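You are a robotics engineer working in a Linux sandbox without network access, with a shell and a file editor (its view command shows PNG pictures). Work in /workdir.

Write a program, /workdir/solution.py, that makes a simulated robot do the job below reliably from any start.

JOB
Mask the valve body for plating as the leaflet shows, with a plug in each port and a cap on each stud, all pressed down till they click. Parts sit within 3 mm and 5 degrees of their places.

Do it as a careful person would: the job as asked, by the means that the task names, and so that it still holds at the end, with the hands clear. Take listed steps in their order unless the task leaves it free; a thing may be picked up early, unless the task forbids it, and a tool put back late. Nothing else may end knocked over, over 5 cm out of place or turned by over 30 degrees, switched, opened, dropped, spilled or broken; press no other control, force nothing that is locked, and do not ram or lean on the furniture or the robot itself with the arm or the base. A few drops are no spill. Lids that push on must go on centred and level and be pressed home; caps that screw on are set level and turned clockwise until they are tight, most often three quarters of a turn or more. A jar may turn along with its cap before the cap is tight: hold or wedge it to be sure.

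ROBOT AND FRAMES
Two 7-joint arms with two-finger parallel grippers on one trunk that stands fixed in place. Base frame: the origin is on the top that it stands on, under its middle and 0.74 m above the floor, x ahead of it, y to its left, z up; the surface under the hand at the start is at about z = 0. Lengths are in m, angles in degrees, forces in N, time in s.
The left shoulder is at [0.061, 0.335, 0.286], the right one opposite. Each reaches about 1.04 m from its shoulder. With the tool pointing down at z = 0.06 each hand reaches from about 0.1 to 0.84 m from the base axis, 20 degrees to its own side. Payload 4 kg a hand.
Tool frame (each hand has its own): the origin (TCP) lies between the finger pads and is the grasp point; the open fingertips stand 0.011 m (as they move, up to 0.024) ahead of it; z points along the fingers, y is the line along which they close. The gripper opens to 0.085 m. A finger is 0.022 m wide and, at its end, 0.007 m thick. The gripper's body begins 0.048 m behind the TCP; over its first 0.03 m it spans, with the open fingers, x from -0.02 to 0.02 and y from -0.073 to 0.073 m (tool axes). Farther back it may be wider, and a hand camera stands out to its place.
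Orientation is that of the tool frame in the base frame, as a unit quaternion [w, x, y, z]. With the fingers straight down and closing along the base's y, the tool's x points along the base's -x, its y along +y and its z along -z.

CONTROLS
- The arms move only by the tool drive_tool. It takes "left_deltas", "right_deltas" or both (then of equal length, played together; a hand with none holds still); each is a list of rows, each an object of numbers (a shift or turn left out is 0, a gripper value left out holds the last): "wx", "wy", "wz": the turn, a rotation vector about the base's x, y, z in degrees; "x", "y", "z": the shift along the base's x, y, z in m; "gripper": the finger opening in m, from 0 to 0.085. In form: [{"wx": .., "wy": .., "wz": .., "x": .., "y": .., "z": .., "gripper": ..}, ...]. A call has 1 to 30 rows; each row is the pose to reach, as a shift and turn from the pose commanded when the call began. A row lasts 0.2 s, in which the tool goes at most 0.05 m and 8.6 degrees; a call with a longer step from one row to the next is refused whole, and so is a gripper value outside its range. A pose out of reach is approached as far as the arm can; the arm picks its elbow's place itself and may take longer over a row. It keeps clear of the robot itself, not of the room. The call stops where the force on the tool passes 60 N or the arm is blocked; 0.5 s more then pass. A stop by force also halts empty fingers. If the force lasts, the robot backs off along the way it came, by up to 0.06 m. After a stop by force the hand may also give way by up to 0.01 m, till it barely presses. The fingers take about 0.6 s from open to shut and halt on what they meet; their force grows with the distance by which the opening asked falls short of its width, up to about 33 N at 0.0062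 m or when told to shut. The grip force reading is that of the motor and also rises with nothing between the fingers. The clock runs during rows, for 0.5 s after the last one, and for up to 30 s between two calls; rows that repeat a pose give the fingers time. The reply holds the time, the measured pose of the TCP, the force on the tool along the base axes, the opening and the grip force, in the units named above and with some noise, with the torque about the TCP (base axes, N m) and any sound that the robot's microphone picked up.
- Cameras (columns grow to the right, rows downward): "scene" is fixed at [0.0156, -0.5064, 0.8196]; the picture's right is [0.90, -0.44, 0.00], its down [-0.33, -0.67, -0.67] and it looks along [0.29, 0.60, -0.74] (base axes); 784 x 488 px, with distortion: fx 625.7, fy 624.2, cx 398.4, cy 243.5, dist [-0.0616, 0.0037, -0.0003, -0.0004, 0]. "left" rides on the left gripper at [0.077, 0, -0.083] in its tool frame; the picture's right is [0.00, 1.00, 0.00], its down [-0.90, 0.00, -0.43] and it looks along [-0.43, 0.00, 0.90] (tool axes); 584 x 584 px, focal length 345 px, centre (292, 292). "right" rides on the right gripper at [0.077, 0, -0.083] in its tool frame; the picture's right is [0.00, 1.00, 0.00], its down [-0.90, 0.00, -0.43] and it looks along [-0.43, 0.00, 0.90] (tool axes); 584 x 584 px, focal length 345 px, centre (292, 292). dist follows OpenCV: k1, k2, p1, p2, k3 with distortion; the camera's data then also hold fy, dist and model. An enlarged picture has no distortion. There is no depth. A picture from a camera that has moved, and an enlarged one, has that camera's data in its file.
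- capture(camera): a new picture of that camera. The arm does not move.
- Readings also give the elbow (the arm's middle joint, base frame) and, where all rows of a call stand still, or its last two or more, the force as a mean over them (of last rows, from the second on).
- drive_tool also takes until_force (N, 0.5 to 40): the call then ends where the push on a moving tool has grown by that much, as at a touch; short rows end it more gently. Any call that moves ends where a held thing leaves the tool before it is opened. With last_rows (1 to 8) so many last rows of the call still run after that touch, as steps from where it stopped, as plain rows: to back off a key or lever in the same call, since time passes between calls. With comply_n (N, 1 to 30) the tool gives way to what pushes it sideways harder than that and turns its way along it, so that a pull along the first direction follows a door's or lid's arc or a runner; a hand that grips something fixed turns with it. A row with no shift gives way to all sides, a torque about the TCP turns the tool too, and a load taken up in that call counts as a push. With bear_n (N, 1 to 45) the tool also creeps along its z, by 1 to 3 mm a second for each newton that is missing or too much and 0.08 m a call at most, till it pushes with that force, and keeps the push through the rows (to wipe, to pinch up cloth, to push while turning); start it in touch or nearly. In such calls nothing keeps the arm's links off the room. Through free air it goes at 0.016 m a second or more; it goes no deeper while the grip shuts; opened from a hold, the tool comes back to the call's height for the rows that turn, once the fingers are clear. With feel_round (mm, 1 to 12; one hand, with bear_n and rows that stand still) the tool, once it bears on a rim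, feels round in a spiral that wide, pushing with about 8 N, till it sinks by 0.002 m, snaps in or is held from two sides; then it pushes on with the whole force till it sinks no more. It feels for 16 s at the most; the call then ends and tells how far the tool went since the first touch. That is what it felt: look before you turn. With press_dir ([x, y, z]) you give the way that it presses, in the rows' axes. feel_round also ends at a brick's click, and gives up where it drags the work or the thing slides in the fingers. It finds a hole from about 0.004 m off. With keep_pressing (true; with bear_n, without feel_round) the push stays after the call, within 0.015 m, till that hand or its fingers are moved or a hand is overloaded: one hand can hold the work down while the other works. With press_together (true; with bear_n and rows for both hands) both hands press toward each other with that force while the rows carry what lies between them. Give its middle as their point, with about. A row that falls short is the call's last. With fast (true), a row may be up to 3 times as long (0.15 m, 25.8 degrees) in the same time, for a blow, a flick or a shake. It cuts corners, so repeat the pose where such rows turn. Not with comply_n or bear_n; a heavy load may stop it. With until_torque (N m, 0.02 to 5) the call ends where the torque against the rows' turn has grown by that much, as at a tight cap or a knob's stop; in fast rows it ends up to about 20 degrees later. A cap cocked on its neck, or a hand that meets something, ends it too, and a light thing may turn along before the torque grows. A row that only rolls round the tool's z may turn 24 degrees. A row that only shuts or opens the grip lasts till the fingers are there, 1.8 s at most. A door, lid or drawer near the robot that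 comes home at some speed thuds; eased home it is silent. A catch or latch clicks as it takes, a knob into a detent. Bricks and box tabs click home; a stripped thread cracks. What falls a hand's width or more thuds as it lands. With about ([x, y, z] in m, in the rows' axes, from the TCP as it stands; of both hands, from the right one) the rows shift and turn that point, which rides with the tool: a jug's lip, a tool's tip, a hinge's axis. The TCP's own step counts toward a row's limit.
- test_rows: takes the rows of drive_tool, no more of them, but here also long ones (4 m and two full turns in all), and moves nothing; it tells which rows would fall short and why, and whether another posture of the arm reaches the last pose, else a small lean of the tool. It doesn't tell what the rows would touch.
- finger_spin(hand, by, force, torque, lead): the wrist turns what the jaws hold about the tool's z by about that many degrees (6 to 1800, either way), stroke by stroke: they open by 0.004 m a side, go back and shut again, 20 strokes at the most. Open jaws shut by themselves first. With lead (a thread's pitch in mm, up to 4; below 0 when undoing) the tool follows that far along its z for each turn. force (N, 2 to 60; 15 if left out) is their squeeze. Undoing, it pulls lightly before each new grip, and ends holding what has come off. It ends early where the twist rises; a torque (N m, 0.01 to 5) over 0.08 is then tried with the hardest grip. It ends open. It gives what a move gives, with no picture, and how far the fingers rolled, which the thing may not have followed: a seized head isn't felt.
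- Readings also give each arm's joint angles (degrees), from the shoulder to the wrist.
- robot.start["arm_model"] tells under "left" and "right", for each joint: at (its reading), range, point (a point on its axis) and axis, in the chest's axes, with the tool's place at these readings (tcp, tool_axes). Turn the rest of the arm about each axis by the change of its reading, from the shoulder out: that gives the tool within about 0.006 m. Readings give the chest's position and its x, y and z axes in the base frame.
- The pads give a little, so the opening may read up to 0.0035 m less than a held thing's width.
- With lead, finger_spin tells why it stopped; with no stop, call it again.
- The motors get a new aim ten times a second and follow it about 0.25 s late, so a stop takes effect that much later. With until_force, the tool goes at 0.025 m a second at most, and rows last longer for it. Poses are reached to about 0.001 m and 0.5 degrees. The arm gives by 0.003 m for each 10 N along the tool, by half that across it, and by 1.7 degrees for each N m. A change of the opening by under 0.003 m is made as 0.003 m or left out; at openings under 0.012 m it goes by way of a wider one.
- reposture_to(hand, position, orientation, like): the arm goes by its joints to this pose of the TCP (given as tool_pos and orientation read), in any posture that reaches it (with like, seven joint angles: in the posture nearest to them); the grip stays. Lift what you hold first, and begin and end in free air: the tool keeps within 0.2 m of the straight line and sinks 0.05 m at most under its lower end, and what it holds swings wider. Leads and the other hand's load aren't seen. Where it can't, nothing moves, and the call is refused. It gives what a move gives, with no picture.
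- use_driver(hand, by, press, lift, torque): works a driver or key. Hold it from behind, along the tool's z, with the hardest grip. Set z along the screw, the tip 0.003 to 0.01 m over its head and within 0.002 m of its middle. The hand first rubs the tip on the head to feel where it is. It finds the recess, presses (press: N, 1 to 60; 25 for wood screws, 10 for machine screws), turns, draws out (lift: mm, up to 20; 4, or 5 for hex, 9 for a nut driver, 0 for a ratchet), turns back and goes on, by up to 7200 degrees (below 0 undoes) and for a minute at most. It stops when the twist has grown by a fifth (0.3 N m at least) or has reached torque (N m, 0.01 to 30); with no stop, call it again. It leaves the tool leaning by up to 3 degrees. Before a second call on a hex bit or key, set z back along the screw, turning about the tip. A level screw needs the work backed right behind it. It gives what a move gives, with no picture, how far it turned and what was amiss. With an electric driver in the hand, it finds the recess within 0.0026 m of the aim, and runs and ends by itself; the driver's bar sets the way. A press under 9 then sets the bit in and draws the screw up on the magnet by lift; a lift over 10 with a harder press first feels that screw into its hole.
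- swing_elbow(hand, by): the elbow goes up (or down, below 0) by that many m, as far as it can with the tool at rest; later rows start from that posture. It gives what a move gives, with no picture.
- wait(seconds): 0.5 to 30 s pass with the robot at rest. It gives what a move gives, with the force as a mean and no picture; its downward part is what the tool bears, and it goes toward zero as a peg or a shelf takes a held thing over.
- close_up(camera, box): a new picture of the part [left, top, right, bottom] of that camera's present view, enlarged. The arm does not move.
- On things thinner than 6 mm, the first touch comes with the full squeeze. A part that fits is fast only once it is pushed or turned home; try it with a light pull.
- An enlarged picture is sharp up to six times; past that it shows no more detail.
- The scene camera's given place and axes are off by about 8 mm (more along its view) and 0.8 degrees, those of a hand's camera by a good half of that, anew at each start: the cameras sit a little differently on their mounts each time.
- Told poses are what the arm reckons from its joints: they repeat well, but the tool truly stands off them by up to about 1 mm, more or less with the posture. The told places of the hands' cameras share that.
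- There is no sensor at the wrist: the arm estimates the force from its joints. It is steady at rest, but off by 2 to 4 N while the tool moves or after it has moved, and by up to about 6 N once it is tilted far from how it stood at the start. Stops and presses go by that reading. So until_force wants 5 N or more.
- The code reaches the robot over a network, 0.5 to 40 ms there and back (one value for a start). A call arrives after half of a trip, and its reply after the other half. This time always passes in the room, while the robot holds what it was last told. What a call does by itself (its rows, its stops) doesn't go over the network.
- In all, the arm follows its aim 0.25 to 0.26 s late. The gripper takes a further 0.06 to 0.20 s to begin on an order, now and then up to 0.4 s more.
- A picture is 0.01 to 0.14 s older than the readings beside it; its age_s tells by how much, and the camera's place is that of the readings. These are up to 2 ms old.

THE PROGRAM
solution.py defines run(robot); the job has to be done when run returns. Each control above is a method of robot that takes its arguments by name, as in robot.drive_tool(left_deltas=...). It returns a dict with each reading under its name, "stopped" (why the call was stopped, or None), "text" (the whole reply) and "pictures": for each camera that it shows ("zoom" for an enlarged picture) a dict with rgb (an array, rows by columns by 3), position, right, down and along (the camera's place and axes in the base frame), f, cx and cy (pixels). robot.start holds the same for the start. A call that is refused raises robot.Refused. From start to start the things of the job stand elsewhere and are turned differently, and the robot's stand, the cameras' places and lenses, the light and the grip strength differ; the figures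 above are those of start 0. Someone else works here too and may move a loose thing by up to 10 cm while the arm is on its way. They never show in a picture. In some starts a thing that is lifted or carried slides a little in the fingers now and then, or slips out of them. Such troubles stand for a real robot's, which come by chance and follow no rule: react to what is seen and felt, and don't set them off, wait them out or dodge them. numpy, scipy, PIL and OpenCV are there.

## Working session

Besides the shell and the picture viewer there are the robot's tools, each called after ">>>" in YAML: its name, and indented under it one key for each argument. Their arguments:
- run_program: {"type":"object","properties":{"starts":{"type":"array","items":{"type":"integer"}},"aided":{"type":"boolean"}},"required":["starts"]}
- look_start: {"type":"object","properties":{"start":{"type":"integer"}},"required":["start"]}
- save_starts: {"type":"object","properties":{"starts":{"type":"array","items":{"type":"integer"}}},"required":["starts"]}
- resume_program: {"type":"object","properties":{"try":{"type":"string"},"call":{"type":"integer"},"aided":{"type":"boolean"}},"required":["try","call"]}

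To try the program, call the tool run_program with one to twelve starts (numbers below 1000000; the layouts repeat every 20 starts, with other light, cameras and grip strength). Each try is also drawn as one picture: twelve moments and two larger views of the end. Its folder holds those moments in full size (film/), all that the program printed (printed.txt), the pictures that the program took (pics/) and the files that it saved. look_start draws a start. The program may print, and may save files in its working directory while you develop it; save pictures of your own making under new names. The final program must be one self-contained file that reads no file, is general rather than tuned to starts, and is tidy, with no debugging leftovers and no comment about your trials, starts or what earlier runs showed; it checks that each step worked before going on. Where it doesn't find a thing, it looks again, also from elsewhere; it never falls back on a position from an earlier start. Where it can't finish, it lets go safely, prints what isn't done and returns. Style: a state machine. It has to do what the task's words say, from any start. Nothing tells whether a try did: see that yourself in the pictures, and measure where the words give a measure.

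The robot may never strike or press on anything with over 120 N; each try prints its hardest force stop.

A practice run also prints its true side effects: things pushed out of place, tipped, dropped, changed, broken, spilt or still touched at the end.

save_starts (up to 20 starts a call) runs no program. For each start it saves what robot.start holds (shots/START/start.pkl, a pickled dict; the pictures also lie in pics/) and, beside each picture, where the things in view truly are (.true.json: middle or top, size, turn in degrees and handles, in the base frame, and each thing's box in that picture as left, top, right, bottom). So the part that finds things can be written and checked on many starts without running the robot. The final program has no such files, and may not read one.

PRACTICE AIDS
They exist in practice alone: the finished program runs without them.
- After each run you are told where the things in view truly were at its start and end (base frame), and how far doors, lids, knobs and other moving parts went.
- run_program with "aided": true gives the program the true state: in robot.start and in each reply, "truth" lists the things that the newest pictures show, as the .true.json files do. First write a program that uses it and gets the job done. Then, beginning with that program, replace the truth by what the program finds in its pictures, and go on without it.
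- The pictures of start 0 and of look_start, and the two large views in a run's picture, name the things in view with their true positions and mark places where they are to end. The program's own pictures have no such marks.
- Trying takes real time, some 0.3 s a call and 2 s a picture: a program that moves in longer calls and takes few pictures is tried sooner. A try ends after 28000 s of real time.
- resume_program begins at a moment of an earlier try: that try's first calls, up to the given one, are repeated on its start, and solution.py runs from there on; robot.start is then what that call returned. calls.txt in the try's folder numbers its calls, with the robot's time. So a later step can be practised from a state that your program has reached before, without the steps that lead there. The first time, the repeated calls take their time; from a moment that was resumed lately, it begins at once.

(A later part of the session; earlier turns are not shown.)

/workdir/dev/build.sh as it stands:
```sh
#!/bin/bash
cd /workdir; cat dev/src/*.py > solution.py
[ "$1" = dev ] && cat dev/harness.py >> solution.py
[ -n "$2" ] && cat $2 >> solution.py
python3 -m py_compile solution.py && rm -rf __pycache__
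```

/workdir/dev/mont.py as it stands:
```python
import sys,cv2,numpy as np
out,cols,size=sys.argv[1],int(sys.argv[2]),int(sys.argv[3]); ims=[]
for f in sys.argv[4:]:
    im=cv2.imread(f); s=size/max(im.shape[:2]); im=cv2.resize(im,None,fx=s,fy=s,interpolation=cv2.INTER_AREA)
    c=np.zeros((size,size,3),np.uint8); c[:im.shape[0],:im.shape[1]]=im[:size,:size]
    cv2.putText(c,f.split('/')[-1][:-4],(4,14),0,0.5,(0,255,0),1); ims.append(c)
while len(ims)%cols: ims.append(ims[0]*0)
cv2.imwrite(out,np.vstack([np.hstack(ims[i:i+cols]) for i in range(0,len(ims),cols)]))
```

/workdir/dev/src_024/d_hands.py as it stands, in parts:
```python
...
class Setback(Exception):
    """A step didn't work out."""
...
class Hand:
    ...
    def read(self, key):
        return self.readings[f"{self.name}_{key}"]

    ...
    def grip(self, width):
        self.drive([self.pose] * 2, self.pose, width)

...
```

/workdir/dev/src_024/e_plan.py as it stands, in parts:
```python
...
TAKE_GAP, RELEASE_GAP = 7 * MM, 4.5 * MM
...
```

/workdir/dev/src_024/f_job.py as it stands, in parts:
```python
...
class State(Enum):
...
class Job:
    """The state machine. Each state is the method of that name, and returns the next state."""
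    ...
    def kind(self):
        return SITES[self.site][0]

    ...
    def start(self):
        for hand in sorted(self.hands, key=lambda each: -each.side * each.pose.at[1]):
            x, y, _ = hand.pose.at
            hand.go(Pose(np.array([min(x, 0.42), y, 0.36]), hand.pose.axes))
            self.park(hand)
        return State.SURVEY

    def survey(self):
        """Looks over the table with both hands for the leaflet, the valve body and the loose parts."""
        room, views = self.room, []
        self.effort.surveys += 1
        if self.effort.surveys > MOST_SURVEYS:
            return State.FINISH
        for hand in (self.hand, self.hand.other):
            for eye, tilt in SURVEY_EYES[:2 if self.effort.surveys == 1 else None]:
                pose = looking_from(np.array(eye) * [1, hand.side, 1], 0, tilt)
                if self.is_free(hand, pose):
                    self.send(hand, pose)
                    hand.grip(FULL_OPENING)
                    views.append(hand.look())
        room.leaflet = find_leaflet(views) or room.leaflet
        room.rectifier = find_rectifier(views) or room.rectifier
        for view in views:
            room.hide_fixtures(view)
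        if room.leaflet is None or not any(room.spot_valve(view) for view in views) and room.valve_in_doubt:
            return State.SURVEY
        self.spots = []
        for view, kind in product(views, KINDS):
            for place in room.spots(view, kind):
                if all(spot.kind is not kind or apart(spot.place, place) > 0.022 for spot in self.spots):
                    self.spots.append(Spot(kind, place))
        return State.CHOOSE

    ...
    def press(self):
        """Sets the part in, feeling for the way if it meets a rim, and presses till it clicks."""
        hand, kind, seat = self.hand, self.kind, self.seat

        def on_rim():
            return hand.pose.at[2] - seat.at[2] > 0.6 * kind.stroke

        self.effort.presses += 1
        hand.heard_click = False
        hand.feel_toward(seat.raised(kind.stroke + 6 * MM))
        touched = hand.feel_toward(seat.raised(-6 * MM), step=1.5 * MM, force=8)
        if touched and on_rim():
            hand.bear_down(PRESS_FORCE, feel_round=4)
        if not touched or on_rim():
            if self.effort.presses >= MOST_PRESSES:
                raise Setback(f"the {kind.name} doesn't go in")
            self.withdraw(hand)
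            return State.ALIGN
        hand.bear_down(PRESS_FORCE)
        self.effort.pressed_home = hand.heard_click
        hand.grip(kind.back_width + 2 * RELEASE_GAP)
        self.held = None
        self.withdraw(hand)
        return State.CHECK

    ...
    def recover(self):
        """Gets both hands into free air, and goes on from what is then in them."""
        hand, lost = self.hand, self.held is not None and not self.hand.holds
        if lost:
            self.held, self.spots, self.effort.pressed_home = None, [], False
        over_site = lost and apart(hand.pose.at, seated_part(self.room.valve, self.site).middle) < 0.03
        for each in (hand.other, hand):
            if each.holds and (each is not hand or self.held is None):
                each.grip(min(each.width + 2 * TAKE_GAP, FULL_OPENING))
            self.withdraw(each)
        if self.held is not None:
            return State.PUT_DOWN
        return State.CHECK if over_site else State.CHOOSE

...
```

>>> resume_program:
  try: "025_start215"
  call: 357
  aided: true

```text
start 215: the program ran to its end; ended at 662 s after 20 calls; force stops 0; side effects: none; picture: runs/030_start215/film.png
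truly, at the start (base frame, m): valve body middle [0.204, -0.072, 0.032], turned 110.0 degrees; large masking plug middle [0.345, -0.09, 0.01], turned -146.0 degrees; large masking plug middle [0.407, -0.185, 0.01], turned -105.0 degrees; small masking plug middle [0.327, -0.145, 0.008], turned 149.0 degrees; small masking plug middle [0.296, 0.187, 0.008], turned -65.0 degrees; masking cap middle [0.15, -0.219, 0.009], turned 115.0 degrees; masking cap middle [0.348, 0.01, 0.009], turned 30.0 degrees; masking cap middle [0.387, 0.045, 0.009], turned -163.0 degrees; thumb nut middle [0.367, 0.306, 0.026], turned -90.0 degrees; masking leaflet middle [0.577, -0.038, 0.133], turned -81.0 degrees; plug holder middle [0.295, 0.1, 0.011], turned -90.0 degrees; thumb nut middle [0.305, 0.306, 0.026], turned -90.0 degrees; rod cap middle [0.367, 0.362, 0.028], turned -90.0 degrees; cap board middle [0.28, -0.22, 0.012], turned -90.0 degrees; thumb nut middle [0.243, 0.306, 0.026], turned -90.0 degrees; contact disc middle [0.305, 0.362, 0.022], turned -90.0 degrees
truly, at the end (base frame, m): valve body middle [0.204, -0.072, 0.032], turned 110.0 degrees; large masking plug middle [0.178, -0.062, 0.049], turned -98.0 degrees; large masking plug middle [0.23, -0.081, 0.049], turned 99.0 degrees; small masking plug middle [0.203, -0.13, 0.049], turned 7.0 degrees; small masking plug middle [0.218, -0.048, 0.049], turned -8.0 degrees; masking cap middle [0.243, -0.115, 0.056], turned -126.0 degrees; masking cap middle [0.166, -0.029, 0.056], turned -132.0 degrees; masking cap middle [0.387, 0.045, 0.009], turned -163.0 degrees; plug holder middle [0.295, 0.1, 0.011], turned -90.0 degrees; cap board middle [0.28, -0.22, 0.012], turned -90.0 degrees; thumb nut middle [0.243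, 0.306, 0.026], turned -90.0 degrees; orange plug middle [0.29, -0.483, 0.007], turned 90.0 degrees; black plug middle [0.21, -0.433, 0.007], turned 90.0 degrees; masking leaflet middle [0.577, -0.038, 0.133], turned -81.0 degrees; red plug middle [0.37, -0.453, 0.007], turned 90.0 degrees; spacer middle [0.243, 0.362, 0.026], turned -90.0 degrees
[166.2 -28.7 120.5] [-0.6, -0.6, -1.9] None w 0.0261 {}  []
[165.5 -28.4  81.3] [-1.1, 0.7, -1.0] None w 0.0261 {'until_force': 10}  []
[165.6 -28.5  81.4] [-0.7, 0.5, -0.8] [-0.91, 0.53, -0.8] w 0.0168 {}  []
[165.6 -28.4  81.5] [-1.0, -0.2, -4.0] [-0.72, -0.23, -3.87] w 0.0168 {}  []
[165.6 -28.4  81.5] [-0.8, -0.8, -10.0] [-0.61, -1.16, -9.91] w 0.0168 {}  []
    [([0.204, -0.072, 0.032], 110.0, 0), ([0.243, -0.115, 0.056], -126.0, 0), ([0.165, -0.028, 0.057], -134.0, 0)]
[165.6 -28.4  81.6] [-0.8, -0.8, -13.9] [-0.78, -1.05, -13.6] w 0.0168 {}  []
[165.6 -28.4  81.7] [-0.5, -2.0, -20.0] [-0.49, -1.93, -19.88] w 0.0168 {}  []
    [([0.204, -0.072, 0.032], 110.0, 0), ([0.243, -0.115, 0.056], -126.0, 0), ([0.165, -0.028, 0.057], -134.0, 0)]
[165.8 -29.   89.1] [-0.4, 1.1, -1.1] [-0.76, 1.82, -0.93] w 0.0168 {}  ['heard: pop']
[165.8 -28.8  90.4] [-1.0, 0.9, -1.2] [-1.04, 0.78, -1.23] w 0.0168 {}  []
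    [([0.204, -0.072, 0.032], 110.0, 0), ([0.243, -0.115, 0.056], -126.0, 0), ([0.166, -0.029, 0.066], -134.0, 0)]
[165.7 -28.8  92.4] [-0.6, 1.2, -0.8] [-0.59, 1.11, -0.71] w 0.0168 {}  []
[165.7 -28.7  93.5] [-0.2, 1.1, -1.0] [-0.5, 1.08, -1.06] w 0.0168 {}  []
    [([0.204, -0.072, 0.032], 110.0, 0), ([0.243, -0.115, 0.056], -126.0, 0), ([0.166, -0.029, 0.069], -134.0, 0)]
[165.9 -28.7  81.7] [0.8, -0.8, 0.1] None w 0.0168 {'until_force': 8} stopped in row 12 (left hand): the force on the tool changed []
[166.9 -30.2  66.8] [0.0, 1.7, 22.6] [0.0, 2.12, 19.66] w 0.0168 {'bear_n': 32, 'press_dir': [-0.0, -0.0, -1.0]}  ['heard: snap']
[166.9 -30.2  66.7] [-0.3, -2.1, -1.8] [-0.19, -2.12, -1.61] w 0.0257 {}  []
[164.6 -26.8 191.1] [0.0, -0.7, -1.8] None w 0.0257 {}  []
    [([0.204, -0.072, 0.032], 110.0, 0), ([0.243, -0.115, 0.056], -126.0, 0), ([0.166, -0.029, 0.056], -132.0, 0), ([0.387, 0.045, 0.009], -163.0, 90)]
```

```bash
cd /workdir && cat > solution.py <<'E'
def run(robot):
    print("\n".join(l for l in robot.start["text"].splitlines() if l.startswith(("t:", "left_tool", "left_force", "left_gr", "heard", "stopped"))))
E
```

```text
(no output)
```

>>> resume_program:
  try: "025_start215"
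  call: 348

```text
start 215: the program ran to its end; ended at 628 s after 0 calls; force stops 0; side effects: none; picture: runs/031_start215/film.png
truly, at the start (base frame, m): valve body middle [0.204, -0.072, 0.032], turned 110.0 degrees; large masking plug middle [0.345, -0.09, 0.01], turned -146.0 degrees; large masking plug middle [0.407, -0.185, 0.01], turned -105.0 degrees; small masking plug middle [0.327, -0.145, 0.008], turned 149.0 degrees; small masking plug middle [0.296, 0.187, 0.008], turned -65.0 degrees; masking cap middle [0.15, -0.219, 0.009], turned 115.0 degrees; masking cap middle [0.348, 0.01, 0.009], turned 30.0 degrees; masking cap middle [0.387, 0.045, 0.009], turned -163.0 degrees; thumb nut middle [0.367, 0.306, 0.026], turned -90.0 degrees; masking leaflet middle [0.577, -0.038, 0.133], turned -81.0 degrees; plug holder middle [0.295, 0.1, 0.011], turned -90.0 degrees; thumb nut middle [0.305, 0.306, 0.026], turned -90.0 degrees; rod cap middle [0.367, 0.362, 0.028], turned -90.0 degrees; cap board middle [0.28, -0.22, 0.012], turned -90.0 degrees; thumb nut middle [0.243, 0.306, 0.026], turned -90.0 degrees; contact disc middle [0.305, 0.362, 0.022], turned -90.0 degrees
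truly, at the end (base frame, m): valve body middle [0.204, -0.072, 0.032], turned 110.0 degrees; large masking plug middle [0.178, -0.062, 0.049], turned -98.0 degrees; large masking plug middle [0.23, -0.081, 0.049], turned 99.0 degrees; small masking plug middle [0.203, -0.13, 0.049], turned 7.0 degrees; small masking plug middle [0.218, -0.048, 0.049], turned -8.0 degrees; masking cap middle [0.243, -0.115, 0.056], turned -126.0 degrees; masking cap middle [0.166, -0.028, 0.057], turned -135.0 degrees; plug holder middle [0.295, 0.1, 0.011], turned -90.0 degrees; cap board middle [0.28, -0.22, 0.012], turned -90.0 degrees; orange plug middle [0.29, -0.483, 0.007], turned 90.0 degrees; black plug middle [0.21, -0.433, 0.007], turned 90.0 degrees; masking leaflet middle [0.577, -0.038, 0.133], turned -81.0 degrees; red plug middle [0.37, -0.453, 0.007], turned 90.0 degrees; parts board middle [0.305, 0.39, 0.013], turned -90.0 degrees
t: 628.1
left_tool_pos: [0.165, -0.0277, 0.0675]
left_force: [-0.6, -1.0, -0.9]
left_gripper_width: 0.0257
left_grasp_force: 0.2
heard: snap
```

>>> resume_program:
  try: "025_start215"
  call: 347

```text
start 215: the program ran to its end; ended at 626 s after 0 calls; force stops 0; side effects: mk block is still touched; mk cap1 is still touched; picture: runs/032_start215/film.png
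truly, at the start (base frame, m): valve body middle [0.204, -0.072, 0.032], turned 110.0 degrees; large masking plug middle [0.345, -0.09, 0.01], turned -146.0 degrees; large masking plug middle [0.407, -0.185, 0.01], turned -105.0 degrees; small masking plug middle [0.327, -0.145, 0.008], turned 149.0 degrees; small masking plug middle [0.296, 0.187, 0.008], turned -65.0 degrees; masking cap middle [0.15, -0.219, 0.009], turned 115.0 degrees; masking cap middle [0.348, 0.01, 0.009], turned 30.0 degrees; masking cap middle [0.387, 0.045, 0.009], turned -163.0 degrees; thumb nut middle [0.367, 0.306, 0.026], turned -90.0 degrees; masking leaflet middle [0.577, -0.038, 0.133], turned -81.0 degrees; plug holder middle [0.295, 0.1, 0.011], turned -90.0 degrees; thumb nut middle [0.305, 0.306, 0.026], turned -90.0 degrees; rod cap middle [0.367, 0.362, 0.028], turned -90.0 degrees; cap board middle [0.28, -0.22, 0.012], turned -90.0 degrees; thumb nut middle [0.243, 0.306, 0.026], turned -90.0 degrees; contact disc middle [0.305, 0.362, 0.022], turned -90.0 degrees
truly, at the end (base frame, m): valve body middle [0.204, -0.072, 0.032], turned 110.0 degrees; large masking plug middle [0.178, -0.062, 0.049], turned -98.0 degrees; large masking plug middle [0.23, -0.081, 0.049], turned 99.0 degrees; small masking plug middle [0.203, -0.13, 0.049], turned 7.0 degrees; small masking plug middle [0.218, -0.048, 0.049], turned -8.0 degrees; masking cap middle [0.243, -0.115, 0.056], turned -126.0 degrees; masking cap middle [0.166, -0.029, 0.056], turned -135.0 degrees; plug holder middle [0.295, 0.1, 0.011], turned -90.0 degrees; cap board middle [0.28, -0.22, 0.012], turned -90.0 degrees; orange plug middle [0.29, -0.483, 0.007], turned 90.0 degrees; black plug middle [0.21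, -0.433, 0.007], turned 90.0 degrees; masking leaflet middle [0.577, -0.038, 0.133], turned -81.0 degrees; red plug middle [0.37, -0.453, 0.007], turned 90.0 degrees; parts board middle [0.305, 0.39, 0.013], turned -90.0 degrees
t: 626.1
left_tool_pos: [0.1652, -0.0279, 0.0663]
left_force: [-2.4, 5.8, 31.0]
left_gripper_width: 0.0168
left_grasp_force: 30.6
```

```bash
cd /workdir
python3 - <<'E'
p='dev/src/f_job.py'; s=open(p).read()
def sub(a,b):
    global s
    assert s.count(a)==1,(a,s.count(a)); s=s.replace(a,b)
sub("""        self.effort.pressed_home = hand.heard_click
        hand.grip(kind.back_width + 2 * RELEASE_GAP)
        self.held = None
""","""        hand.grip(kind.back_width + 2 * RELEASE_GAP)
        self.held, self.effort.pressed_home = None, hand.heard_click
""")
sub("""            self.spots = []
            raise Setback("a part isn't in its site")""","""            self.spots, self.effort.pressed_home = [], False
            raise Setback("a part isn't in its site")""")
sub("return State.CHECK if over_site else State.CHOOSE","return State.CHECK if over_site or self.effort.pressed_home else State.CHOOSE")
open(p,'w').write(s)
E
diff -r dev/src_024 dev/src; grep -n pressed_home dev/src/f_job.py
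cat > dev/inject_check.py <<'E'

# fault injection: setbacks between the press and the end of its check
_withdraw, _check, _seen = Job.withdraw, Job.check, set()
def withdraw(job, hand):
    if job.effort.pressed_home and job.site in (0, 4) and ('w', job.site) not in _seen:
        _seen.add(('w', job.site)); raise Setback('injected in withdraw')
    _withdraw(job, hand)
def check(job):
    if job.site in (2, 6) and ('c', job.site) not in _seen:
        _seen.add(('c', job.site)); raise Setback('injected in check')
    return _check(job)
Job.withdraw, Job.check = withdraw, check
E
dev/build.sh dev dev/inject_check.py
```

```text
diff -r dev/src_024/f_job.py dev/src/f_job.py
420d419
<         self.effort.pressed_home = hand.heard_click
422c421
<         self.held = None
---
>         self.held, self.effort.pressed_home = None, hand.heard_click
442c441
<             self.spots = []
---
>             self.spots, self.effort.pressed_home = [], False
478c477
<         return State.CHECK if over_site else State.CHOOSE
---
>         return State.CHECK if over_site or self.effort.pressed_home else State.CHOOSE
47:    pressed_home: bool = False
421:        self.held, self.effort.pressed_home = None, hand.heard_click
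435:        if not self.effort.pressed_home:
441:            self.spots, self.effort.pressed_home = [], False
459:                self.effort.pressed_home = hand.heard_click or abs(hand.pose.at[2] - pose.at[2]) < 2.5 * MM
461:                if self.effort.pressed_home:
469:            self.held, self.spots, self.effort.pressed_home = None, [], False
477:        return State.CHECK if over_site or self.effort.pressed_home else State.CHOOSE
```

>>> run_program:
  starts: [15,3]
  aided: true

```text
start 15: the program ran to its end; ended at 721 s after 404 calls; force stops 0; side effects: none; picture: runs/033_start15/film.png
truly, at the start (base frame, m): valve body middle [0.204, -0.072, 0.032], turned 110.0 degrees; large masking plug middle [0.345, -0.09, 0.01], turned -146.0 degrees; large masking plug middle [0.407, -0.185, 0.01], turned -105.0 degrees; small masking plug middle [0.327, -0.145, 0.008], turned 149.0 degrees; small masking plug middle [0.296, 0.187, 0.008], turned -65.0 degrees; masking cap middle [0.15, -0.219, 0.009], turned 115.0 degrees; masking cap middle [0.348, 0.01, 0.009], turned 30.0 degrees; masking cap middle [0.387, 0.045, 0.009], turned -163.0 degrees; thumb nut middle [0.367, 0.306, 0.026], turned -90.0 degrees; plug holder middle [0.295, 0.1, 0.011], turned -90.0 degrees; masking leaflet middle [0.577, -0.038, 0.133], turned -81.0 degrees; thumb nut middle [0.305, 0.306, 0.026], turned -90.0 degrees; rod cap middle [0.367, 0.362, 0.028], turned -90.0 degrees; thumb nut middle [0.243, 0.306, 0.026], turned -90.0 degrees; contact disc middle [0.305, 0.362, 0.022], turned -90.0 degrees; bearing bush middle [0.367, 0.418, 0.017], turned -90.0 degrees
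truly, at the end (base frame, m): valve body middle [0.204, -0.072, 0.032], turned 110.0 degrees; large masking plug middle [0.178, -0.062, 0.049], turned -102.0 degrees; large masking plug middle [0.23, -0.081, 0.049], turned 100.0 degrees; small masking plug middle [0.203, -0.13, 0.049], turned 7.0 degrees; small masking plug middle [0.218, -0.048, 0.049], turned -4.0 degrees; masking cap middle [0.243, -0.115, 0.056], turned -139.0 degrees; masking cap middle [0.166, -0.028, 0.056], turned -150.0 degrees; masking cap middle [0.205, -0.014, 0.056], turned 5.0 degrees; plug holder middle [0.295, 0.1, 0.011], turned -90.0 degrees; barrel gear wheel middle [0.29, 0.64, 0.065], turned -90.0 degrees; cap board middle [0.28, -0.22, 0.012], turned -90.0 degrees; spacer middle [0.243, 0.474, 0.026], turned -90.0 degrees; contact rod middle [0.367, 0.474, 0.074], turned -90.0 degrees; spacer middle [0.243, 0.418, 0.026], turned -90.0 degrees; thumb nut middle [0.243, 0.306, 0.026], turned -90.0 degrees; masking leaflet middle [0.577, -0.038, 0.133], turned -81.0 degrees
PRESS: injected in withdraw
CHECK: injected in check
PRESS: injected in withdraw
CHECK: injected in check
The valve body is masked.

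start 3: the program ran to its end; ended at 833 s after 454 calls; force stops 0; side effects: none; picture: runs/033_start3/film.png
truly, at the start (base frame, m): valve body middle [0.18, -0.081, 0.032], turned 18.0 degrees; large masking plug middle [0.356, -0.098, 0.01], turned 70.0 degrees; large masking plug middle [0.094, 0.093, 0.01], turned -144.0 degrees; small masking plug middle [0.161, 0.076, 0.008], turned -27.0 degrees; small masking plug middle [0.247, 0.192, 0.008], turned -21.0 degrees; masking cap middle [0.355, -0.298, 0.009], turned 6.0 degrees; masking cap middle [0.209, -0.271, 0.009], turned -144.0 degrees; masking cap middle [0.302, 0.01, 0.009], turned -75.0 degrees; masking leaflet middle [0.557, -0.149, 0.133], turned -98.0 degrees; cap board middle [0.28, -0.22, 0.012], turned -90.0 degrees; red plug middle [0.37, -0.453, 0.007], turned 90.0 degrees; plug holder middle [0.295, 0.1, 0.011], turned -90.0 degrees; thumb nut middle [0.367, 0.306, 0.026], turned -90.0 degrees; orange plug middle [0.29, -0.483, 0.007], turned 90.0 degrees; rod cap middle [0.367, 0.362, 0.028], turned -90.0 degrees; black plug middle [0.21, -0.433, 0.007], turned 90.0 degrees
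truly, at the end (base frame, m): valve body middle [0.18, -0.081, 0.032], turned 18.0 degrees; large masking plug middle [0.191, -0.055, 0.049], turned 138.0 degrees; large masking plug middle [0.169, -0.106, 0.049], turned -28.0 degrees; small masking plug middle [0.122, -0.078, 0.049], turned 72.0 degrees; small masking plug middle [0.204, -0.095, 0.049], turned 85.0 degrees; masking cap middle [0.238, -0.084, 0.056], turned 83.0 degrees; masking cap middle [0.225, -0.044, 0.056], turned -43.0 degrees; masking cap middle [0.135, -0.118, 0.056], turned -54.0 degrees; cap board middle [0.28, -0.22, 0.012], turned -90.0 degrees; plug holder middle [0.295, 0.1, 0.011], turned -90.0 degrees; masking leaflet middle [0.557, -0.149, 0.133], turned -98.0 degrees; orange plug middle [0.29, -0.483, 0.007], turned 90.0 degrees; black plug middle [0.21, -0.433, 0.007], turned 90.0 degrees; red plug middle [0.37, -0.453, 0.007], turned 90.0 degrees
PRESS: injected in withdraw
CHECK: injected in check
PRESS: injected in withdraw
HAND_OVER: the cap sits too badly in the fingers to be handed over
CHECK: injected in check
The valve body is masked.
```

```bash
cd /workdir && dev/build.sh && cp solution.py dev/final_034.py && cp -r dev/src dev/src_034 && md5sum solution.py && awk 'length>120' solution.py | wc -l && diff dev/final_024.py solution.py; tail -n 4 solution.py
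```

```text
c7bcdb78e32d4c6e830d614824e7853a  solution.py
0
1625d1624
<         self.effort.pressed_home = hand.heard_click
1627c1626
<         self.held = None
---
>         self.held, self.effort.pressed_home = None, hand.heard_click
1647c1646
<             self.spots = []
---
>             self.spots, self.effort.pressed_home = [], False
1683c1682
<         return State.CHECK if over_site else State.CHOOSE
---
>         return State.CHECK if over_site or self.effort.pressed_home else State.CHOOSE


def run(robot):
    Job(robot).run()
```

>>> run_program:
  starts: [240,241,242,243,244,245,246,247,248,249]

```text
start 240: the program ran to its end; ended at 708 s after 402 calls; force stops 0; side effects: none; picture: runs/034_start240/film.png
truly, at the start (base frame, m): valve body middle [0.173, -0.079, 0.032], turned 45.0 degrees; large masking plug middle [0.331, -0.006, 0.01], turned 162.0 degrees; large masking plug middle [0.186, 0.174, 0.01], turned 136.0 degrees; small masking plug middle [0.304, 0.165, 0.008], turned 20.0 degrees; small masking plug middle [0.414, -0.065, 0.008], turned 3.0 degrees; masking cap middle [0.217, 0.039, 0.009], turned 64.0 degrees; masking cap middle [0.342, -0.066, 0.009], turned 144.0 degrees; masking cap middle [0.271, 0.032, 0.009], turned 127.0 degrees; plug holder middle [0.295, 0.1, 0.011], turned -90.0 degrees; masking leaflet middle [0.573, -0.095, 0.133], turned -96.0 degrees; thumb nut middle [0.367, 0.306, 0.026], turned -90.0 degrees; thumb nut middle [0.305, 0.306, 0.026], turned -90.0 degrees; cap board middle [0.28, -0.22, 0.012], turned -90.0 degrees; rod cap middle [0.367, 0.362, 0.028], turned -90.0 degrees; thumb nut middle [0.243, 0.306, 0.026], turned -90.0 degrees; contact disc middle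 [0.305, 0.362, 0.022], turned -90.0 degrees
truly, at the end (base frame, m): valve body middle [0.173, -0.079, 0.032], turned 45.0 degrees; large masking plug middle [0.171, -0.051, 0.049], turned -18.0 degrees; large masking plug middle [0.175, -0.106, 0.049], turned -168.0 degrees; small masking plug middle [0.201, -0.081, 0.049], turned -82.0 degrees; small masking plug middle [0.12, -0.102, 0.049], turned -81.0 degrees; masking cap middle [0.15, -0.132, 0.056], turned -23.0 degrees; masking cap middle [0.226, -0.055, 0.056], turned -70.0 degrees; masking cap middle [0.196, -0.026, 0.056], turned 147.0 degrees; cap board middle [0.28, -0.22, 0.012], turned -90.0 degrees; plug holder middle [0.295, 0.1, 0.011], turned -90.0 degrees; barrel gear wheel middle [0.29, 0.64, 0.065], turned -90.0 degrees; punched panel middle [0.23, 0.81, 0.053], turned -90.0 degrees; punched panel middle [0.264, 0.81, 0.053], turned -90.0 degrees; spacer middle [0.243, 0.474, 0.026], turned -90.0 degrees; punched panel middle [0.298, 0.81, 0.053], turned -90.0 degrees; contact rod middle [0.367, 0.474, 0.074], turned -90.0 degrees
The valve body is masked.

start 241: the program ran to its end; ended at 805 s after 449 calls; force stops 0; side effects: none; picture: runs/034_start241/film.png
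truly, at the start (base frame, m): valve body middle [0.26, -0.01, 0.032], turned -90.0 degrees; large masking plug middle [0.137, -0.009, 0.01], turned -43.0 degrees; large masking plug middle [0.164, 0.221, 0.01], turned -57.0 degrees; small masking plug middle [0.11, 0.073, 0.009], turned 124.0 degrees; small masking plug middle [0.174, -0.058, 0.008], turned 60.0 degrees; masking cap middle [0.278, -0.158, 0.009], turned 153.0 degrees; masking cap middle [0.183, -0.201, 0.009], turned 134.0 degrees; masking cap middle [0.331, 0.045, 0.009], turned -120.0 degrees; masking leaflet middle [0.566, -0.081, 0.133], turned -91.0 degrees; plug holder middle [0.295, 0.15, 0.011], turned -90.0 degrees; thumb nut middle [0.367, 0.356, 0.026], turned -90.0 degrees; thumb nut middle [0.305, 0.356, 0.026], turned -90.0 degrees; cap board middle [0.375, -0.189, 0.012], turned -90.0 degrees; rod cap middle [0.367, 0.412, 0.028], turned -90.0 degrees; thumb nut middle [0.243, 0.356, 0.026], turned -90.0 degrees; contact disc middle [0.305, 0.412, 0.022], turned -90.0 degrees
truly, at the end (base frame, m): valve body middle [0.26, -0.01, 0.032], turned -90.0 degrees; large masking plug middle [0.281, -0.028, 0.049], turned -127.0 degrees; large masking plug middle [0.239, 0.008, 0.049], turned -108.0 degrees; small masking plug middle [0.239, -0.028, 0.049], turned 118.0 degrees; small masking plug middle [0.281, 0.044, 0.049], turned -43.0 degrees; masking cap middle [0.281, -0.064, 0.056], turned -106.0 degrees; masking cap middle [0.239, -0.064, 0.056], turned 73.0 degrees; masking cap middle [0.239, 0.044, 0.056], turned -165.0 degrees; cap board middle [0.375, -0.189, 0.012], turned -90.0 degrees; spacer middle [0.243, 0.524, 0.026], turned -90.0 degrees; barrel gear wheel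 middle [0.29, 0.69, 0.065], turned -90.0 degrees; contact rod middle [0.367, 0.524, 0.074], turned -90.0 degrees; plug holder middle [0.295, 0.15, 0.011], turned -90.0 degrees; contact disc middle [0.305, 0.524, 0.022], turned -90.0 degrees; spacer middle [0.243, 0.468, 0.026], turned -90.0 degrees; punched panel middle [0.23, 0.86, 0.053], turned -90.0 degrees
PICK: the left hand didn't get hold of the cap
The valve body is masked.

start 242: the program ran to its end; ended at 928 s after 512 calls; force stops 0; side effects: none; picture: runs/034_start242/film.png
truly, at the start (base frame, m): valve body middle [0.237, -0.123, 0.032], turned -52.0 degrees; large masking plug middle [0.053, -0.142, 0.01], turned -145.0 degrees; large masking plug middle [0.068, 0.135, 0.01], turned -170.0 degrees; small masking plug middle [0.244, 0.114, 0.009], turned -61.0 degrees; small masking plug middle [0.313, 0.154, 0.009], turned -122.0 degrees; masking cap middle [0.347, -0.277, 0.009], turned 22.0 degrees; masking cap middle [0.126, -0.124, 0.009], turned -75.0 degrees; masking cap middle [0.264, -0.327, 0.009], turned -107.0 degrees; masking leaflet middle [0.514, -0.09, 0.133], turned -99.0 degrees; thumb nut middle [0.317, 0.256, 0.026], turned -90.0 degrees; cap board middle [0.23, -0.27, 0.012], turned -90.0 degrees; rod cap middle [0.317, 0.312, 0.028], turned -90.0 degrees; red plug middle [0.32, -0.503, 0.007], turned 90.0 degrees; thumb nut middle [0.255, 0.256, 0.026], turned -90.0 degrees; plug holder middle [0.245, 0.05, 0.011], turned -90.0 degrees; contact disc middle [0.255, 0.312, 0.022], turned -90.0 degrees
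truly, at the end (base frame, m): valve body middle [0.236, -0.123, 0.032], turned -53.0 degrees; large masking plug middle [0.264, -0.125, 0.049], turned 83.0 degrees; large masking plug middle [0.209, -0.122, 0.049], turned 97.0 degrees; small masking plug middle [0.22, -0.068, 0.049], turned 16.0 degrees; small masking plug middle [0.231, -0.15, 0.049], turned 171.0 degrees; masking cap middle [0.187, -0.093, 0.056], turned -172.0 degrees; masking cap middle [0.286, -0.153, 0.056], turned 180.0 degrees; masking cap middle [0.252, -0.179, 0.056], turned -171.0 degrees; cap board middle [0.23, -0.27, 0.012], turned -90.0 degrees; barrel gear wheel middle [0.24, 0.59, 0.065], turned -90.0 degrees; masking leaflet middle [0.514, -0.09, 0.133], turned -99.0 degrees; plug holder middle [0.245, 0.05, 0.011], turned -90.0 degrees; contact rod middle [0.317, 0.424, 0.074], turned -90.0 degrees; spacer middle [0.193, 0.424, 0.026], turned -90.0 degrees; contact disc middle [0.255, 0.424, 0.022], turned -90.0 degrees; black plug middle [0.16, -0.483, 0.007], turned 90.0 degrees
PICK: the left hand didn't get hold of the cap
PICK: the left hand didn't get hold of the cap
RECOVER: the left hand didn't get through: stopped in row 2 (left hand): the held thing left the tool; the commanded pose is now the measured one
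The valve body is masked.

start 243: the program ran to its end; ended at 857 s after 472 calls; force stops 0; side effects: none; picture: runs/034_start243/film.png
truly, at the start (base frame, m): valve body middle [0.18, -0.081, 0.032], turned 18.0 degrees; large masking plug middle [0.356, -0.098, 0.01], turned 70.0 degrees; large masking plug middle [0.094, 0.093, 0.01], turned -144.0 degrees; small masking plug middle [0.161, 0.076, 0.008], turned -27.0 degrees; small masking plug middle [0.247, 0.192, 0.008], turned -21.0 degrees; masking cap middle [0.355, -0.298, 0.009], turned 7.0 degrees; masking cap middle [0.209, -0.271, 0.009], turned -144.0 degrees; masking cap middle [0.302, 0.01, 0.009], turned -75.0 degrees; masking leaflet middle [0.557, -0.148, 0.133], turned -98.0 degrees; cap board middle [0.28, -0.22, 0.012], turned -90.0 degrees; plug holder middle [0.295, 0.1, 0.011], turned -90.0 degrees; thumb nut middle [0.367, 0.306, 0.026], turned -90.0 degrees; thumb nut middle [0.305, 0.306, 0.026], turned -90.0 degrees; red plug middle [0.37, -0.453, 0.007], turned 90.0 degrees; rod cap middle [0.367, 0.362, 0.028], turned -90.0 degrees; contact disc middle [0.305, 0.362, 0.022], turned -90.0 degrees
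truly, at the end (base frame, m): valve body middle [0.18, -0.081, 0.032], turned 18.0 degrees; large masking plug middle [0.191, -0.055, 0.049], turned 146.0 degrees; large masking plug middle [0.169, -0.106, 0.049], turned -34.0 degrees; small masking plug middle [0.122, -0.078, 0.049], turned 71.0 degrees; small masking plug middle [0.204, -0.095, 0.049], turned 81.0 degrees; masking cap middle [0.238, -0.084, 0.056], turned 82.0 degrees; masking cap middle [0.225, -0.044, 0.056], turned -51.0 degrees; masking cap middle [0.135, -0.118, 0.056], turned -147.0 degrees; cap board middle [0.28, -0.22, 0.012], turned -90.0 degrees; plug holder middle [0.295, 0.1, 0.011], turned -90.0 degrees; masking leaflet middle [0.557, -0.148, 0.133], turned -98.0 degrees; orange plug middle [0.29, -0.483, 0.007], turned 90.0 degrees; black plug middle [0.21, -0.433, 0.007], turned 90.0 degrees; red plug middle [0.37, -0.453, 0.007], turned 90.0 degrees
ALIGN: the valve body can't be made out
The valve body is masked.

start 244: the program ran to its end; ended at 854 s after 463 calls; force stops 0; side effects: none; picture: runs/034_start244/film.png
truly, at the start (base frame, m): valve body middle [0.26, -0.06, 0.032], turned -90.0 degrees; large masking plug middle [0.103, -0.091, 0.01], turned -160.0 degrees; large masking plug middle [0.341, 0.053, 0.01], turned -61.0 degrees; small masking plug middle [0.338, 0.003, 0.009], turned 119.0 degrees; small masking plug middle [0.349, -0.117, 0.008], turned 33.0 degrees; masking cap middle [0.38, -0.166, 0.009], turned -131.0 degrees; masking cap middle [0.384, -0.035, 0.009], turned -17.0 degrees; masking cap middle [0.189, -0.046, 0.009], turned -171.0 degrees; plug holder middle [0.295, 0.1, 0.011], turned -90.0 degrees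; thumb nut middle [0.367, 0.306, 0.026], turned -90.0 degrees; masking leaflet middle [0.541, -0.084, 0.133], turned -98.0 degrees; red plug middle [0.37, -0.453, 0.007], turned 90.0 degrees; thumb nut middle [0.305, 0.306, 0.026], turned -90.0 degrees; cap board middle [0.28, -0.22, 0.012], turned -90.0 degrees; rod cap middle [0.367, 0.362, 0.028], turned -90.0 degrees; thumb nut middle [0.243, 0.306, 0.026], turned -90.0 degrees
truly, at the end (base frame, m): valve body middle [0.26, -0.06, 0.032], turned -90.0 degrees; large masking plug middle [0.281, -0.078, 0.049], turned -154.0 degrees; large masking plug middle [0.239, -0.042, 0.049], turned -157.0 degrees; small masking plug middle [0.281, -0.006, 0.049], turned 142.0 degrees; small masking plug middle [0.239, -0.078, 0.049], turned -49.0 degrees; masking cap middle [0.239, -0.114, 0.056], turned -15.0 degrees; masking cap middle [0.281, -0.114, 0.056], turned 6.0 degrees; masking cap middle [0.239, -0.006, 0.056], turned 34.0 degrees; cap board middle [0.28, -0.22, 0.012], turned -90.0 degrees; plug holder middle [0.295, 0.1, 0.011], turned -90.0 degrees; masking leaflet middle [0.541, -0.084, 0.133], turned -98.0 degrees; orange plug middle [0.29, -0.483, 0.007], turned 90.0 degrees; black plug middle [0.21, -0.433, 0.007], turned 90.0 degrees; red plug middle [0.37, -0.453, 0.007], turned 90.0 degrees
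HAND_OVER: the left hand was stopped: stopped (left hand): the held thing left the tool; the commanded pose is now the measured one
The valve body is masked.

start 245: the program ran to its end; ended at 728 s after 423 calls; force stops 0; side effects: none; picture: runs/034_start245/film.png
truly, at the start (base frame, m): valve body middle [0.26, 0.04, 0.032], turned -90.0 degrees; large masking plug middle [0.346, -0.009, 0.01], turned -146.0 degrees; large masking plug middle [0.138, -0.032, 0.01], turned -51.0 degrees; small masking plug middle [0.397, -0.089, 0.008], turned 122.0 degrees; small masking plug middle [0.347, 0.058, 0.008], turned -124.0 degrees; masking cap middle [0.184, 0.094, 0.009], turned -101.0 degrees; masking cap middle [0.184, -0.173, 0.009], turned 70.0 degrees; masking cap middle [0.363, -0.211, 0.009], turned 180.0 degrees; masking leaflet middle [0.569, 0.062, 0.133], turned -82.0 degrees; plug holder middle [0.295, 0.2, 0.011], turned -90.0 degrees; thumb nut middle [0.367, 0.406, 0.026], turned -90.0 degrees; thumb nut middle [0.305, 0.406, 0.026], turned -90.0 degrees; rod cap middle [0.367, 0.462, 0.028], turned -90.0 degrees; cap board middle [0.28, -0.12, 0.012], turned -90.0 degrees; red plug middle [0.37, -0.353, 0.007], turned 90.0 degrees; orange plug middle [0.29, -0.383, 0.007], turned 90.0 degrees
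truly, at the end (base frame, m): valve body middle [0.26, 0.04, 0.032], turned -90.0 degrees; large masking plug middle [0.281, 0.022, 0.049], turned -118.0 degrees; large masking plug middle [0.239, 0.058, 0.049], turned -96.0 degrees; small masking plug middle [0.239, 0.022, 0.049], turned -28.0 degrees; small masking plug middle [0.281, 0.094, 0.049], turned -30.0 degrees; masking cap middle [0.239, 0.094, 0.056], turned 12.0 degrees; masking cap middle [0.281, -0.014, 0.056], turned 19.0 degrees; masking cap middle [0.239, -0.014, 0.056], turned 22.0 degrees; cap board middle [0.28, -0.12, 0.012], turned -90.0 degrees; plug holder middle [0.295, 0.2, 0.011], turned -90.0 degrees; masking leaflet middle [0.569, 0.062, 0.133], turned -82.0 degrees; orange plug middle [0.29, -0.383, 0.007], turned 90.0 degrees; black plug middle [0.21, -0.333, 0.007], turned 90.0 degrees
PICK: the right hand didn't get hold of the cap
The valve body is masked.

start 246: the program ran to its end; ended at 853 s after 473 calls; force stops 0; side effects: none; picture: runs/034_start246/film.png
truly, at the start (base frame, m): valve body middle [0.287, 0.094, 0.032], turned -143.0 degrees; large masking plug middle [0.067, 0.228, 0.01], turned -66.0 degrees; large masking plug middle [0.202, 0.348, 0.01], turned 134.0 degrees; small masking plug middle [0.124, 0.136, 0.009], turned 142.0 degrees; small masking plug middle [0.334, -0.044, 0.008], turned 65.0 degrees; masking cap middle [0.1, -0.103, 0.009], turned -81.0 degrees; masking cap middle [0.154, 0.043, 0.009], turned 95.0 degrees; masking cap middle [0.138, -0.143, 0.009], turned -133.0 degrees; contact rod middle [0.317, 0.624, 0.074], turned -90.0 degrees; rod cap middle [0.317, 0.512, 0.028], turned -90.0 degrees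; thumb nut middle [0.317, 0.456, 0.026], turned -90.0 degrees; bearing bush middle [0.317, 0.568, 0.017], turned -90.0 degrees; masking leaflet middle [0.501, 0.173, 0.133], turned -94.0 degrees; barrel leaflet middle [0.524, 0.79, 0.133], turned -90.0 degrees; cap board middle [0.23, -0.07, 0.012], turned -90.0 degrees; thumb nut middle [0.255, 0.456, 0.026], turned -90.0 degrees
truly, at the end (base frame, m): valve body middle [0.287, 0.094, 0.032], turned -143.0 degrees; large masking plug middle [0.285, 0.067, 0.049], turned 8.0 degrees; large masking plug middle [0.288, 0.122, 0.049], turned -176.0 degrees; small masking plug middle [0.26, 0.1, 0.049], turned -96.0 degrees; small masking plug middle [0.342, 0.11, 0.049], turned -90.0 degrees; masking cap middle [0.256, 0.045, 0.056], turned 143.0 degrees; masking cap middle [0.317, 0.144, 0.056], turned 156.0 degrees; masking cap middle [0.231, 0.079, 0.056], turned 29.0 degrees; contact rod middle [0.317, 0.624, 0.074], turned -90.0 degrees; cap board middle [0.23, -0.07, 0.012], turned -90.0 degrees; spacer middle [0.193, 0.624, 0.026], turned -90.0 degrees; spacer middle [0.193, 0.568, 0.026], turned -90.0 degrees; plug holder middle [0.245, 0.25, 0.011], turned -90.0 degrees; contact disc middle [0.255, 0.624, 0.022], turned -90.0 degrees; contact disc middle [0.255, 0.568, 0.022], turned -90.0 degrees; spacer middle [0.193, 0.512, 0.026], turned -90.0 degrees
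PICK: the left hand didn't get hold of the cap
The valve body is masked.

start 247: the program ran to its end; ended at 914 s after 506 calls; force stops 0; side effects: none; picture: runs/034_start247/film.png
truly, at the start (base frame, m): valve body middle [0.294, -0.057, 0.032], turned 178.0 degrees; large masking plug middle [0.337, 0.142, 0.01], turned 97.0 degrees; large masking plug middle [0.427, -0.31, 0.01], turned -76.0 degrees; small masking plug middle [0.149, 0.029, 0.008], turned -112.0 degrees; small masking plug middle [0.132, -0.147, 0.009], turned 112.0 degrees; masking cap middle [0.198, -0.146, 0.009], turned 166.0 degrees; masking cap middle [0.21, -0.35, 0.009], turned -123.0 degrees; masking cap middle [0.34, -0.174, 0.009], turned 157.0 degrees; masking leaflet middle [0.539, -0.047, 0.133], turned -91.0 degrees; red plug middle [0.37, -0.503, 0.007], turned 90.0 degrees; orange plug middle [0.29, -0.533, 0.007], turned 90.0 degrees; black plug middle [0.21, -0.483, 0.007], turned 90.0 degrees; plug holder middle [0.295, 0.05, 0.011], turned -90.0 degrees; cap board middle [0.28, -0.27, 0.012], turned -90.0 degrees
truly, at the end (base frame, m): valve body middle [0.294, -0.057, 0.032], turned 178.0 degrees; large masking plug middle [0.276, -0.077, 0.049], turned 137.0 degrees; large masking plug middle [0.313, -0.037, 0.049], turned 153.0 degrees; small masking plug middle [0.348, -0.08, 0.049], turned 30.0 degrees; small masking plug middle [0.277, -0.035, 0.049], turned 63.0 degrees; masking cap middle [0.24, -0.076, 0.056], turned 99.0 degrees; masking cap middle [0.241, -0.034, 0.056], turned -151.0 degrees; masking cap middle [0.349, -0.038, 0.056], turned 110.0 degrees; plug holder middle [0.295, 0.051, 0.011], turned -90.0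 degrees; barrel gear wheel middle [0.29, 0.59, 0.065], turned -90.0 degrees; masking leaflet middle [0.539, -0.047, 0.133], turned -91.0 degrees; cap board middle [0.28, -0.27, 0.012], turned -90.0 degrees; thumb nut middle [0.243, 0.256, 0.026], turned -90.0 degrees; thumb nut middle [0.305, 0.256, 0.026], turned -90.0 degrees; contact rod middle [0.367, 0.424, 0.074], turned -90.0 degrees; contact disc middle [0.305, 0.424, 0.022], turned -90.0 degrees
HAND_OVER: the right hand was stopped: stopped (right hand): the held thing left the tool; the commanded pose is now the measured one
PICK: the left hand didn't get hold of the cap
The valve body is masked.

start 248: the program ran to its end; ended at 916 s after 509 calls; force stops 0; side effects: none; picture: runs/034_start248/film.png
truly, at the start (base frame, m): valve body middle [0.31, -0.002, 0.032], turned -145.0 degrees; large masking plug middle [0.194, 0.136, 0.01], turned -99.0 degrees; large masking plug middle [0.392, 0.162, 0.01], turned -17.0 degrees; small masking plug middle [0.197, 0.022, 0.008], turned -37.0 degrees; small masking plug middle [0.322, 0.12, 0.008], turned -36.0 degrees; masking cap middle [0.292, -0.208, 0.008], turned -21.0 degrees; masking cap middle [0.146, -0.162, 0.008], turned -168.0 degrees; masking cap middle [0.267, 0.146, 0.009], turned -128.0 degrees; masking leaflet middle [0.542, 0.042, 0.133], turned -93.0 degrees; plug holder middle [0.295, 0.2, 0.011], turned -90.0 degrees; thumb nut middle [0.367, 0.406, 0.026], turned -90.0 degrees; thumb nut middle [0.305, 0.406, 0.026], turned -90.0 degrees; cap board middle [0.23, -0.158, 0.012], turned -98.0 degrees; rod cap middle [0.367, 0.462, 0.028], turned -90.0 degrees; thumb nut middle [0.243, 0.406, 0.026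], turned -90.0 degrees; contact disc middle [0.305, 0.462, 0.022], turned -90.0 degrees
truly, at the end (base frame, m): valve body middle [0.31, -0.002, 0.032], turned -145.0 degrees; large masking plug middle [0.313, 0.026, 0.049], turned -137.0 degrees; large masking plug middle [0.308, -0.03, 0.049], turned -175.0 degrees; small masking plug middle [0.367, 0.012, 0.049], turned -93.0 degrees; small masking plug middle [0.283, 0.005, 0.049], turned 105.0 degrees; masking cap middle [0.343, 0.046, 0.056], turned -61.0 degrees; masking cap middle [0.278, -0.05, 0.056], turned 133.0 degrees; masking cap middle [0.254, -0.016, 0.056], turned -81.0 degrees; cap board middle [0.23, -0.158, 0.012], turned -98.0 degrees; plug holder middle [0.295, 0.2, 0.011], turned -90.0 degrees; masking leaflet middle [0.542, 0.042, 0.133], turned -93.0 degrees; parts board middle [0.305, 0.49, 0.013], turned -90.0 degrees; contact disc middle [0.305, 0.462, 0.022], turned -90.0 degrees; thumb nut middle [0.243, 0.406, 0.026], turned -90.0 degrees; thumb nut middle [0.305, 0.406, 0.026], turned -90.0 degrees; black plug middle [0.21, -0.333, 0.007], turned 90.0 degrees
PICK: the left hand didn't get hold of the cap
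The valve body is masked.

start 249: the program ran to its end; ended at 913 s after 493 calls; force stops 0; side effects: none; picture: runs/034_start249/film.png
truly, at the start (base frame, m): valve body middle [0.239, 0.07, 0.032], turned -2.0 degrees; large masking plug middle [0.345, -0.052, 0.01], turned -140.0 degrees; large masking plug middle [0.024, 0.116, 0.01], turned -72.0 degrees; small masking plug middle [0.118, 0.021, 0.009], turned -95.0 degrees; small masking plug middle [0.324, 0.16, 0.008], turned 133.0 degrees; masking cap middle [0.181, -0.174, 0.009], turned 66.0 degrees; masking cap middle [0.276, -0.166, 0.009], turned 142.0 degrees; masking cap middle [0.093, 0.135, 0.009], turned 81.0 degrees; thumb nut middle [0.317, 0.406, 0.026], turned -90.0 degrees; masking leaflet middle [0.508, 0.052, 0.133], turned -90.0 degrees; rod cap middle [0.317, 0.462, 0.028], turned -90.0 degrees; thumb nut middle [0.255, 0.406, 0.026], turned -90.0 degrees; plug holder middle [0.258, 0.235, 0.011], turned -120.0 degrees; contact disc middle [0.255, 0.462, 0.022], turned -90.0 degrees; bearing bush middle [0.317, 0.518, 0.017], turned -90.0 degrees; contact rod middle [0.317, 0.574, 0.074], turned -90.0 degrees
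truly, at the end (base frame, m): valve body middle [0.239, 0.07, 0.032], turned -2.0 degrees; large masking plug middle [0.258, 0.09, 0.049], turned -58.0 degrees; large masking plug middle [0.22, 0.049, 0.049], turned -3.0 degrees; small masking plug middle [0.186, 0.093, 0.049], turned -120.0 degrees; small masking plug middle [0.256, 0.048, 0.049], turned -119.0 degrees; masking cap middle [0.292, 0.046, 0.056], turned -166.0 degrees; masking cap middle [0.294, 0.088, 0.056], turned 160.0 degrees; masking cap middle [0.184, 0.051, 0.056], turned -70.0 degrees; masking leaflet middle [0.508, 0.052, 0.133], turned -90.0 degrees; contact rod middle [0.317, 0.574, 0.074], turned -90.0 degrees; spacer middle [0.193, 0.574, 0.026], turned -90.0 degrees; cap board middle [0.23, -0.12, 0.012], turned -90.0 degrees; contact disc middle [0.255, 0.574, 0.022], turned -90.0 degrees; plug holder middle [0.258, 0.235, 0.011], turned -120.0 degrees; spacer middle [0.193, 0.518, 0.026], turned -90.0 degrees; barrel gear wheel middle [0.24, 0.74, 0.065], turned -90.0 degrees
The valve body is masked.
```

```bash
cd /workdir
cat > /tmp/miss.py <<'E'
import glob,sys,re
for d in sorted(glob.glob(sys.argv[1])):
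    L=[l.split() for l in open(d+'/calls.txt')]
    names=''.join({'drive_tool':'d','reposture_to':'r','close_up':'z','capture':'c','test_rows':'t'}[l[3]] for l in L)
    fs=sorted(glob.glob(d+'/pics/*.png'),key=lambda f:int(f.split('/')[-1].split('_')[0]))
    fs=[f for f in fs if not f.split('/')[-1].startswith('000_')]
    pic=dict(zip([i for i,n in enumerate(names) if n in 'zc'],fs))
    for m in re.finditer('(?=(rtdz(d+)t))',names):
        i=m.start()+3
        nxt=[j for j in pic if j>i][:3]; prv=[j for j in pic if j<i][-3:]
        print(d[5:],'look call',i+1,m.group(2),names[i:i+22],[round(float(L[j][1])-float(L[j-1][1]),1) for j in range(i+1,i+1+len(m.group(2)))],[pic[j].split('/')[-1] for j in prv+[i]+nxt])
E
python3 /tmp/miss.py 'runs/034_*'
```

```text
034_start241 look call 378 ddd zdddtdrrrrrrrcrczrzrrr [2.9, 1.9, 1.3] ['414_right.png', '415_zoom.png', '417_zoom.png', '427_zoom.png', '441_right.png', '443_right.png', '444_zoom.png']
034_start242 look call 262 ddd zdddtdrrrrrrczrzrrtdzd [2.8, 2.1, 1.4] ['290_right.png', '291_zoom.png', '293_zoom.png', '303_zoom.png', '316_right.png', '317_zoom.png', '319_zoom.png']
034_start242 look call 361 ddd zdddtdtdrrrrrrrcrrrrrr [2.4, 2.1, 1.3] ['395_right.png', '396_zoom.png', '398_zoom.png', '408_zoom.png', '423_right.png', '432_left.png', '433_zoom.png']
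034_start245 look call 363 ddd zdddtdrrcrczrzrrtdzddd [2.8, 2.0, 1.1] ['401_right.png', '402_zoom.png', '404_zoom.png', '410_zoom.png', '418_right.png', '420_right.png', '421_zoom.png']
034_start246 look call 400 dddd zddddtdrrrrrczrzrrrcrc [2.9, 1.9, 0.9, 1.3] ['435_right.png', '436_zoom.png', '438_zoom.png', '447_zoom.png', '460_right.png', '461_zoom.png', '463_zoom.png']
034_start247 look call 425 ddd zdddtdrcrczrzrrtdzdddd [2.8, 2.0, 1.1] ['469_left.png', '470_zoom.png', '472_zoom.png', '476_zoom.png', '483_left.png', '485_left.png', '486_zoom.png']
034_start248 look call 289 ddd zdddtdrrrrrczrzrtdzddd [2.9, 2.1, 1.3] ['323_left.png', '324_zoom.png', '326_zoom.png', '331_zoom.png', '342_right.png', '343_zoom.png', '345_zoom.png']
```

```bash
cd /workdir && R=runs/034_start; python3 dev/mont.py /tmp/miss.png 4 390 ${R}241/pics/{414_right,427_zoom,441_right,444_zoom}.png ${R}242/pics/{290_right,303_zoom,316_right,317_zoom}.png ${R}242/pics/{395_right,408_zoom,423_right,433_zoom}.png ${R}245/pics/{401_right,410_zoom,418_right,421_zoom}.png; python3 dev/mont.py /tmp/miss2.png 4 390 ${R}246/pics/{435_right,447_zoom,460_right,461_zoom}.png ${R}247/pics/{469_left,476_zoom,483_left,486_zoom}.png ${R}248/pics/{323_left,331_zoom,342_right,343_zoom}.png
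```

```text
(no output)
```

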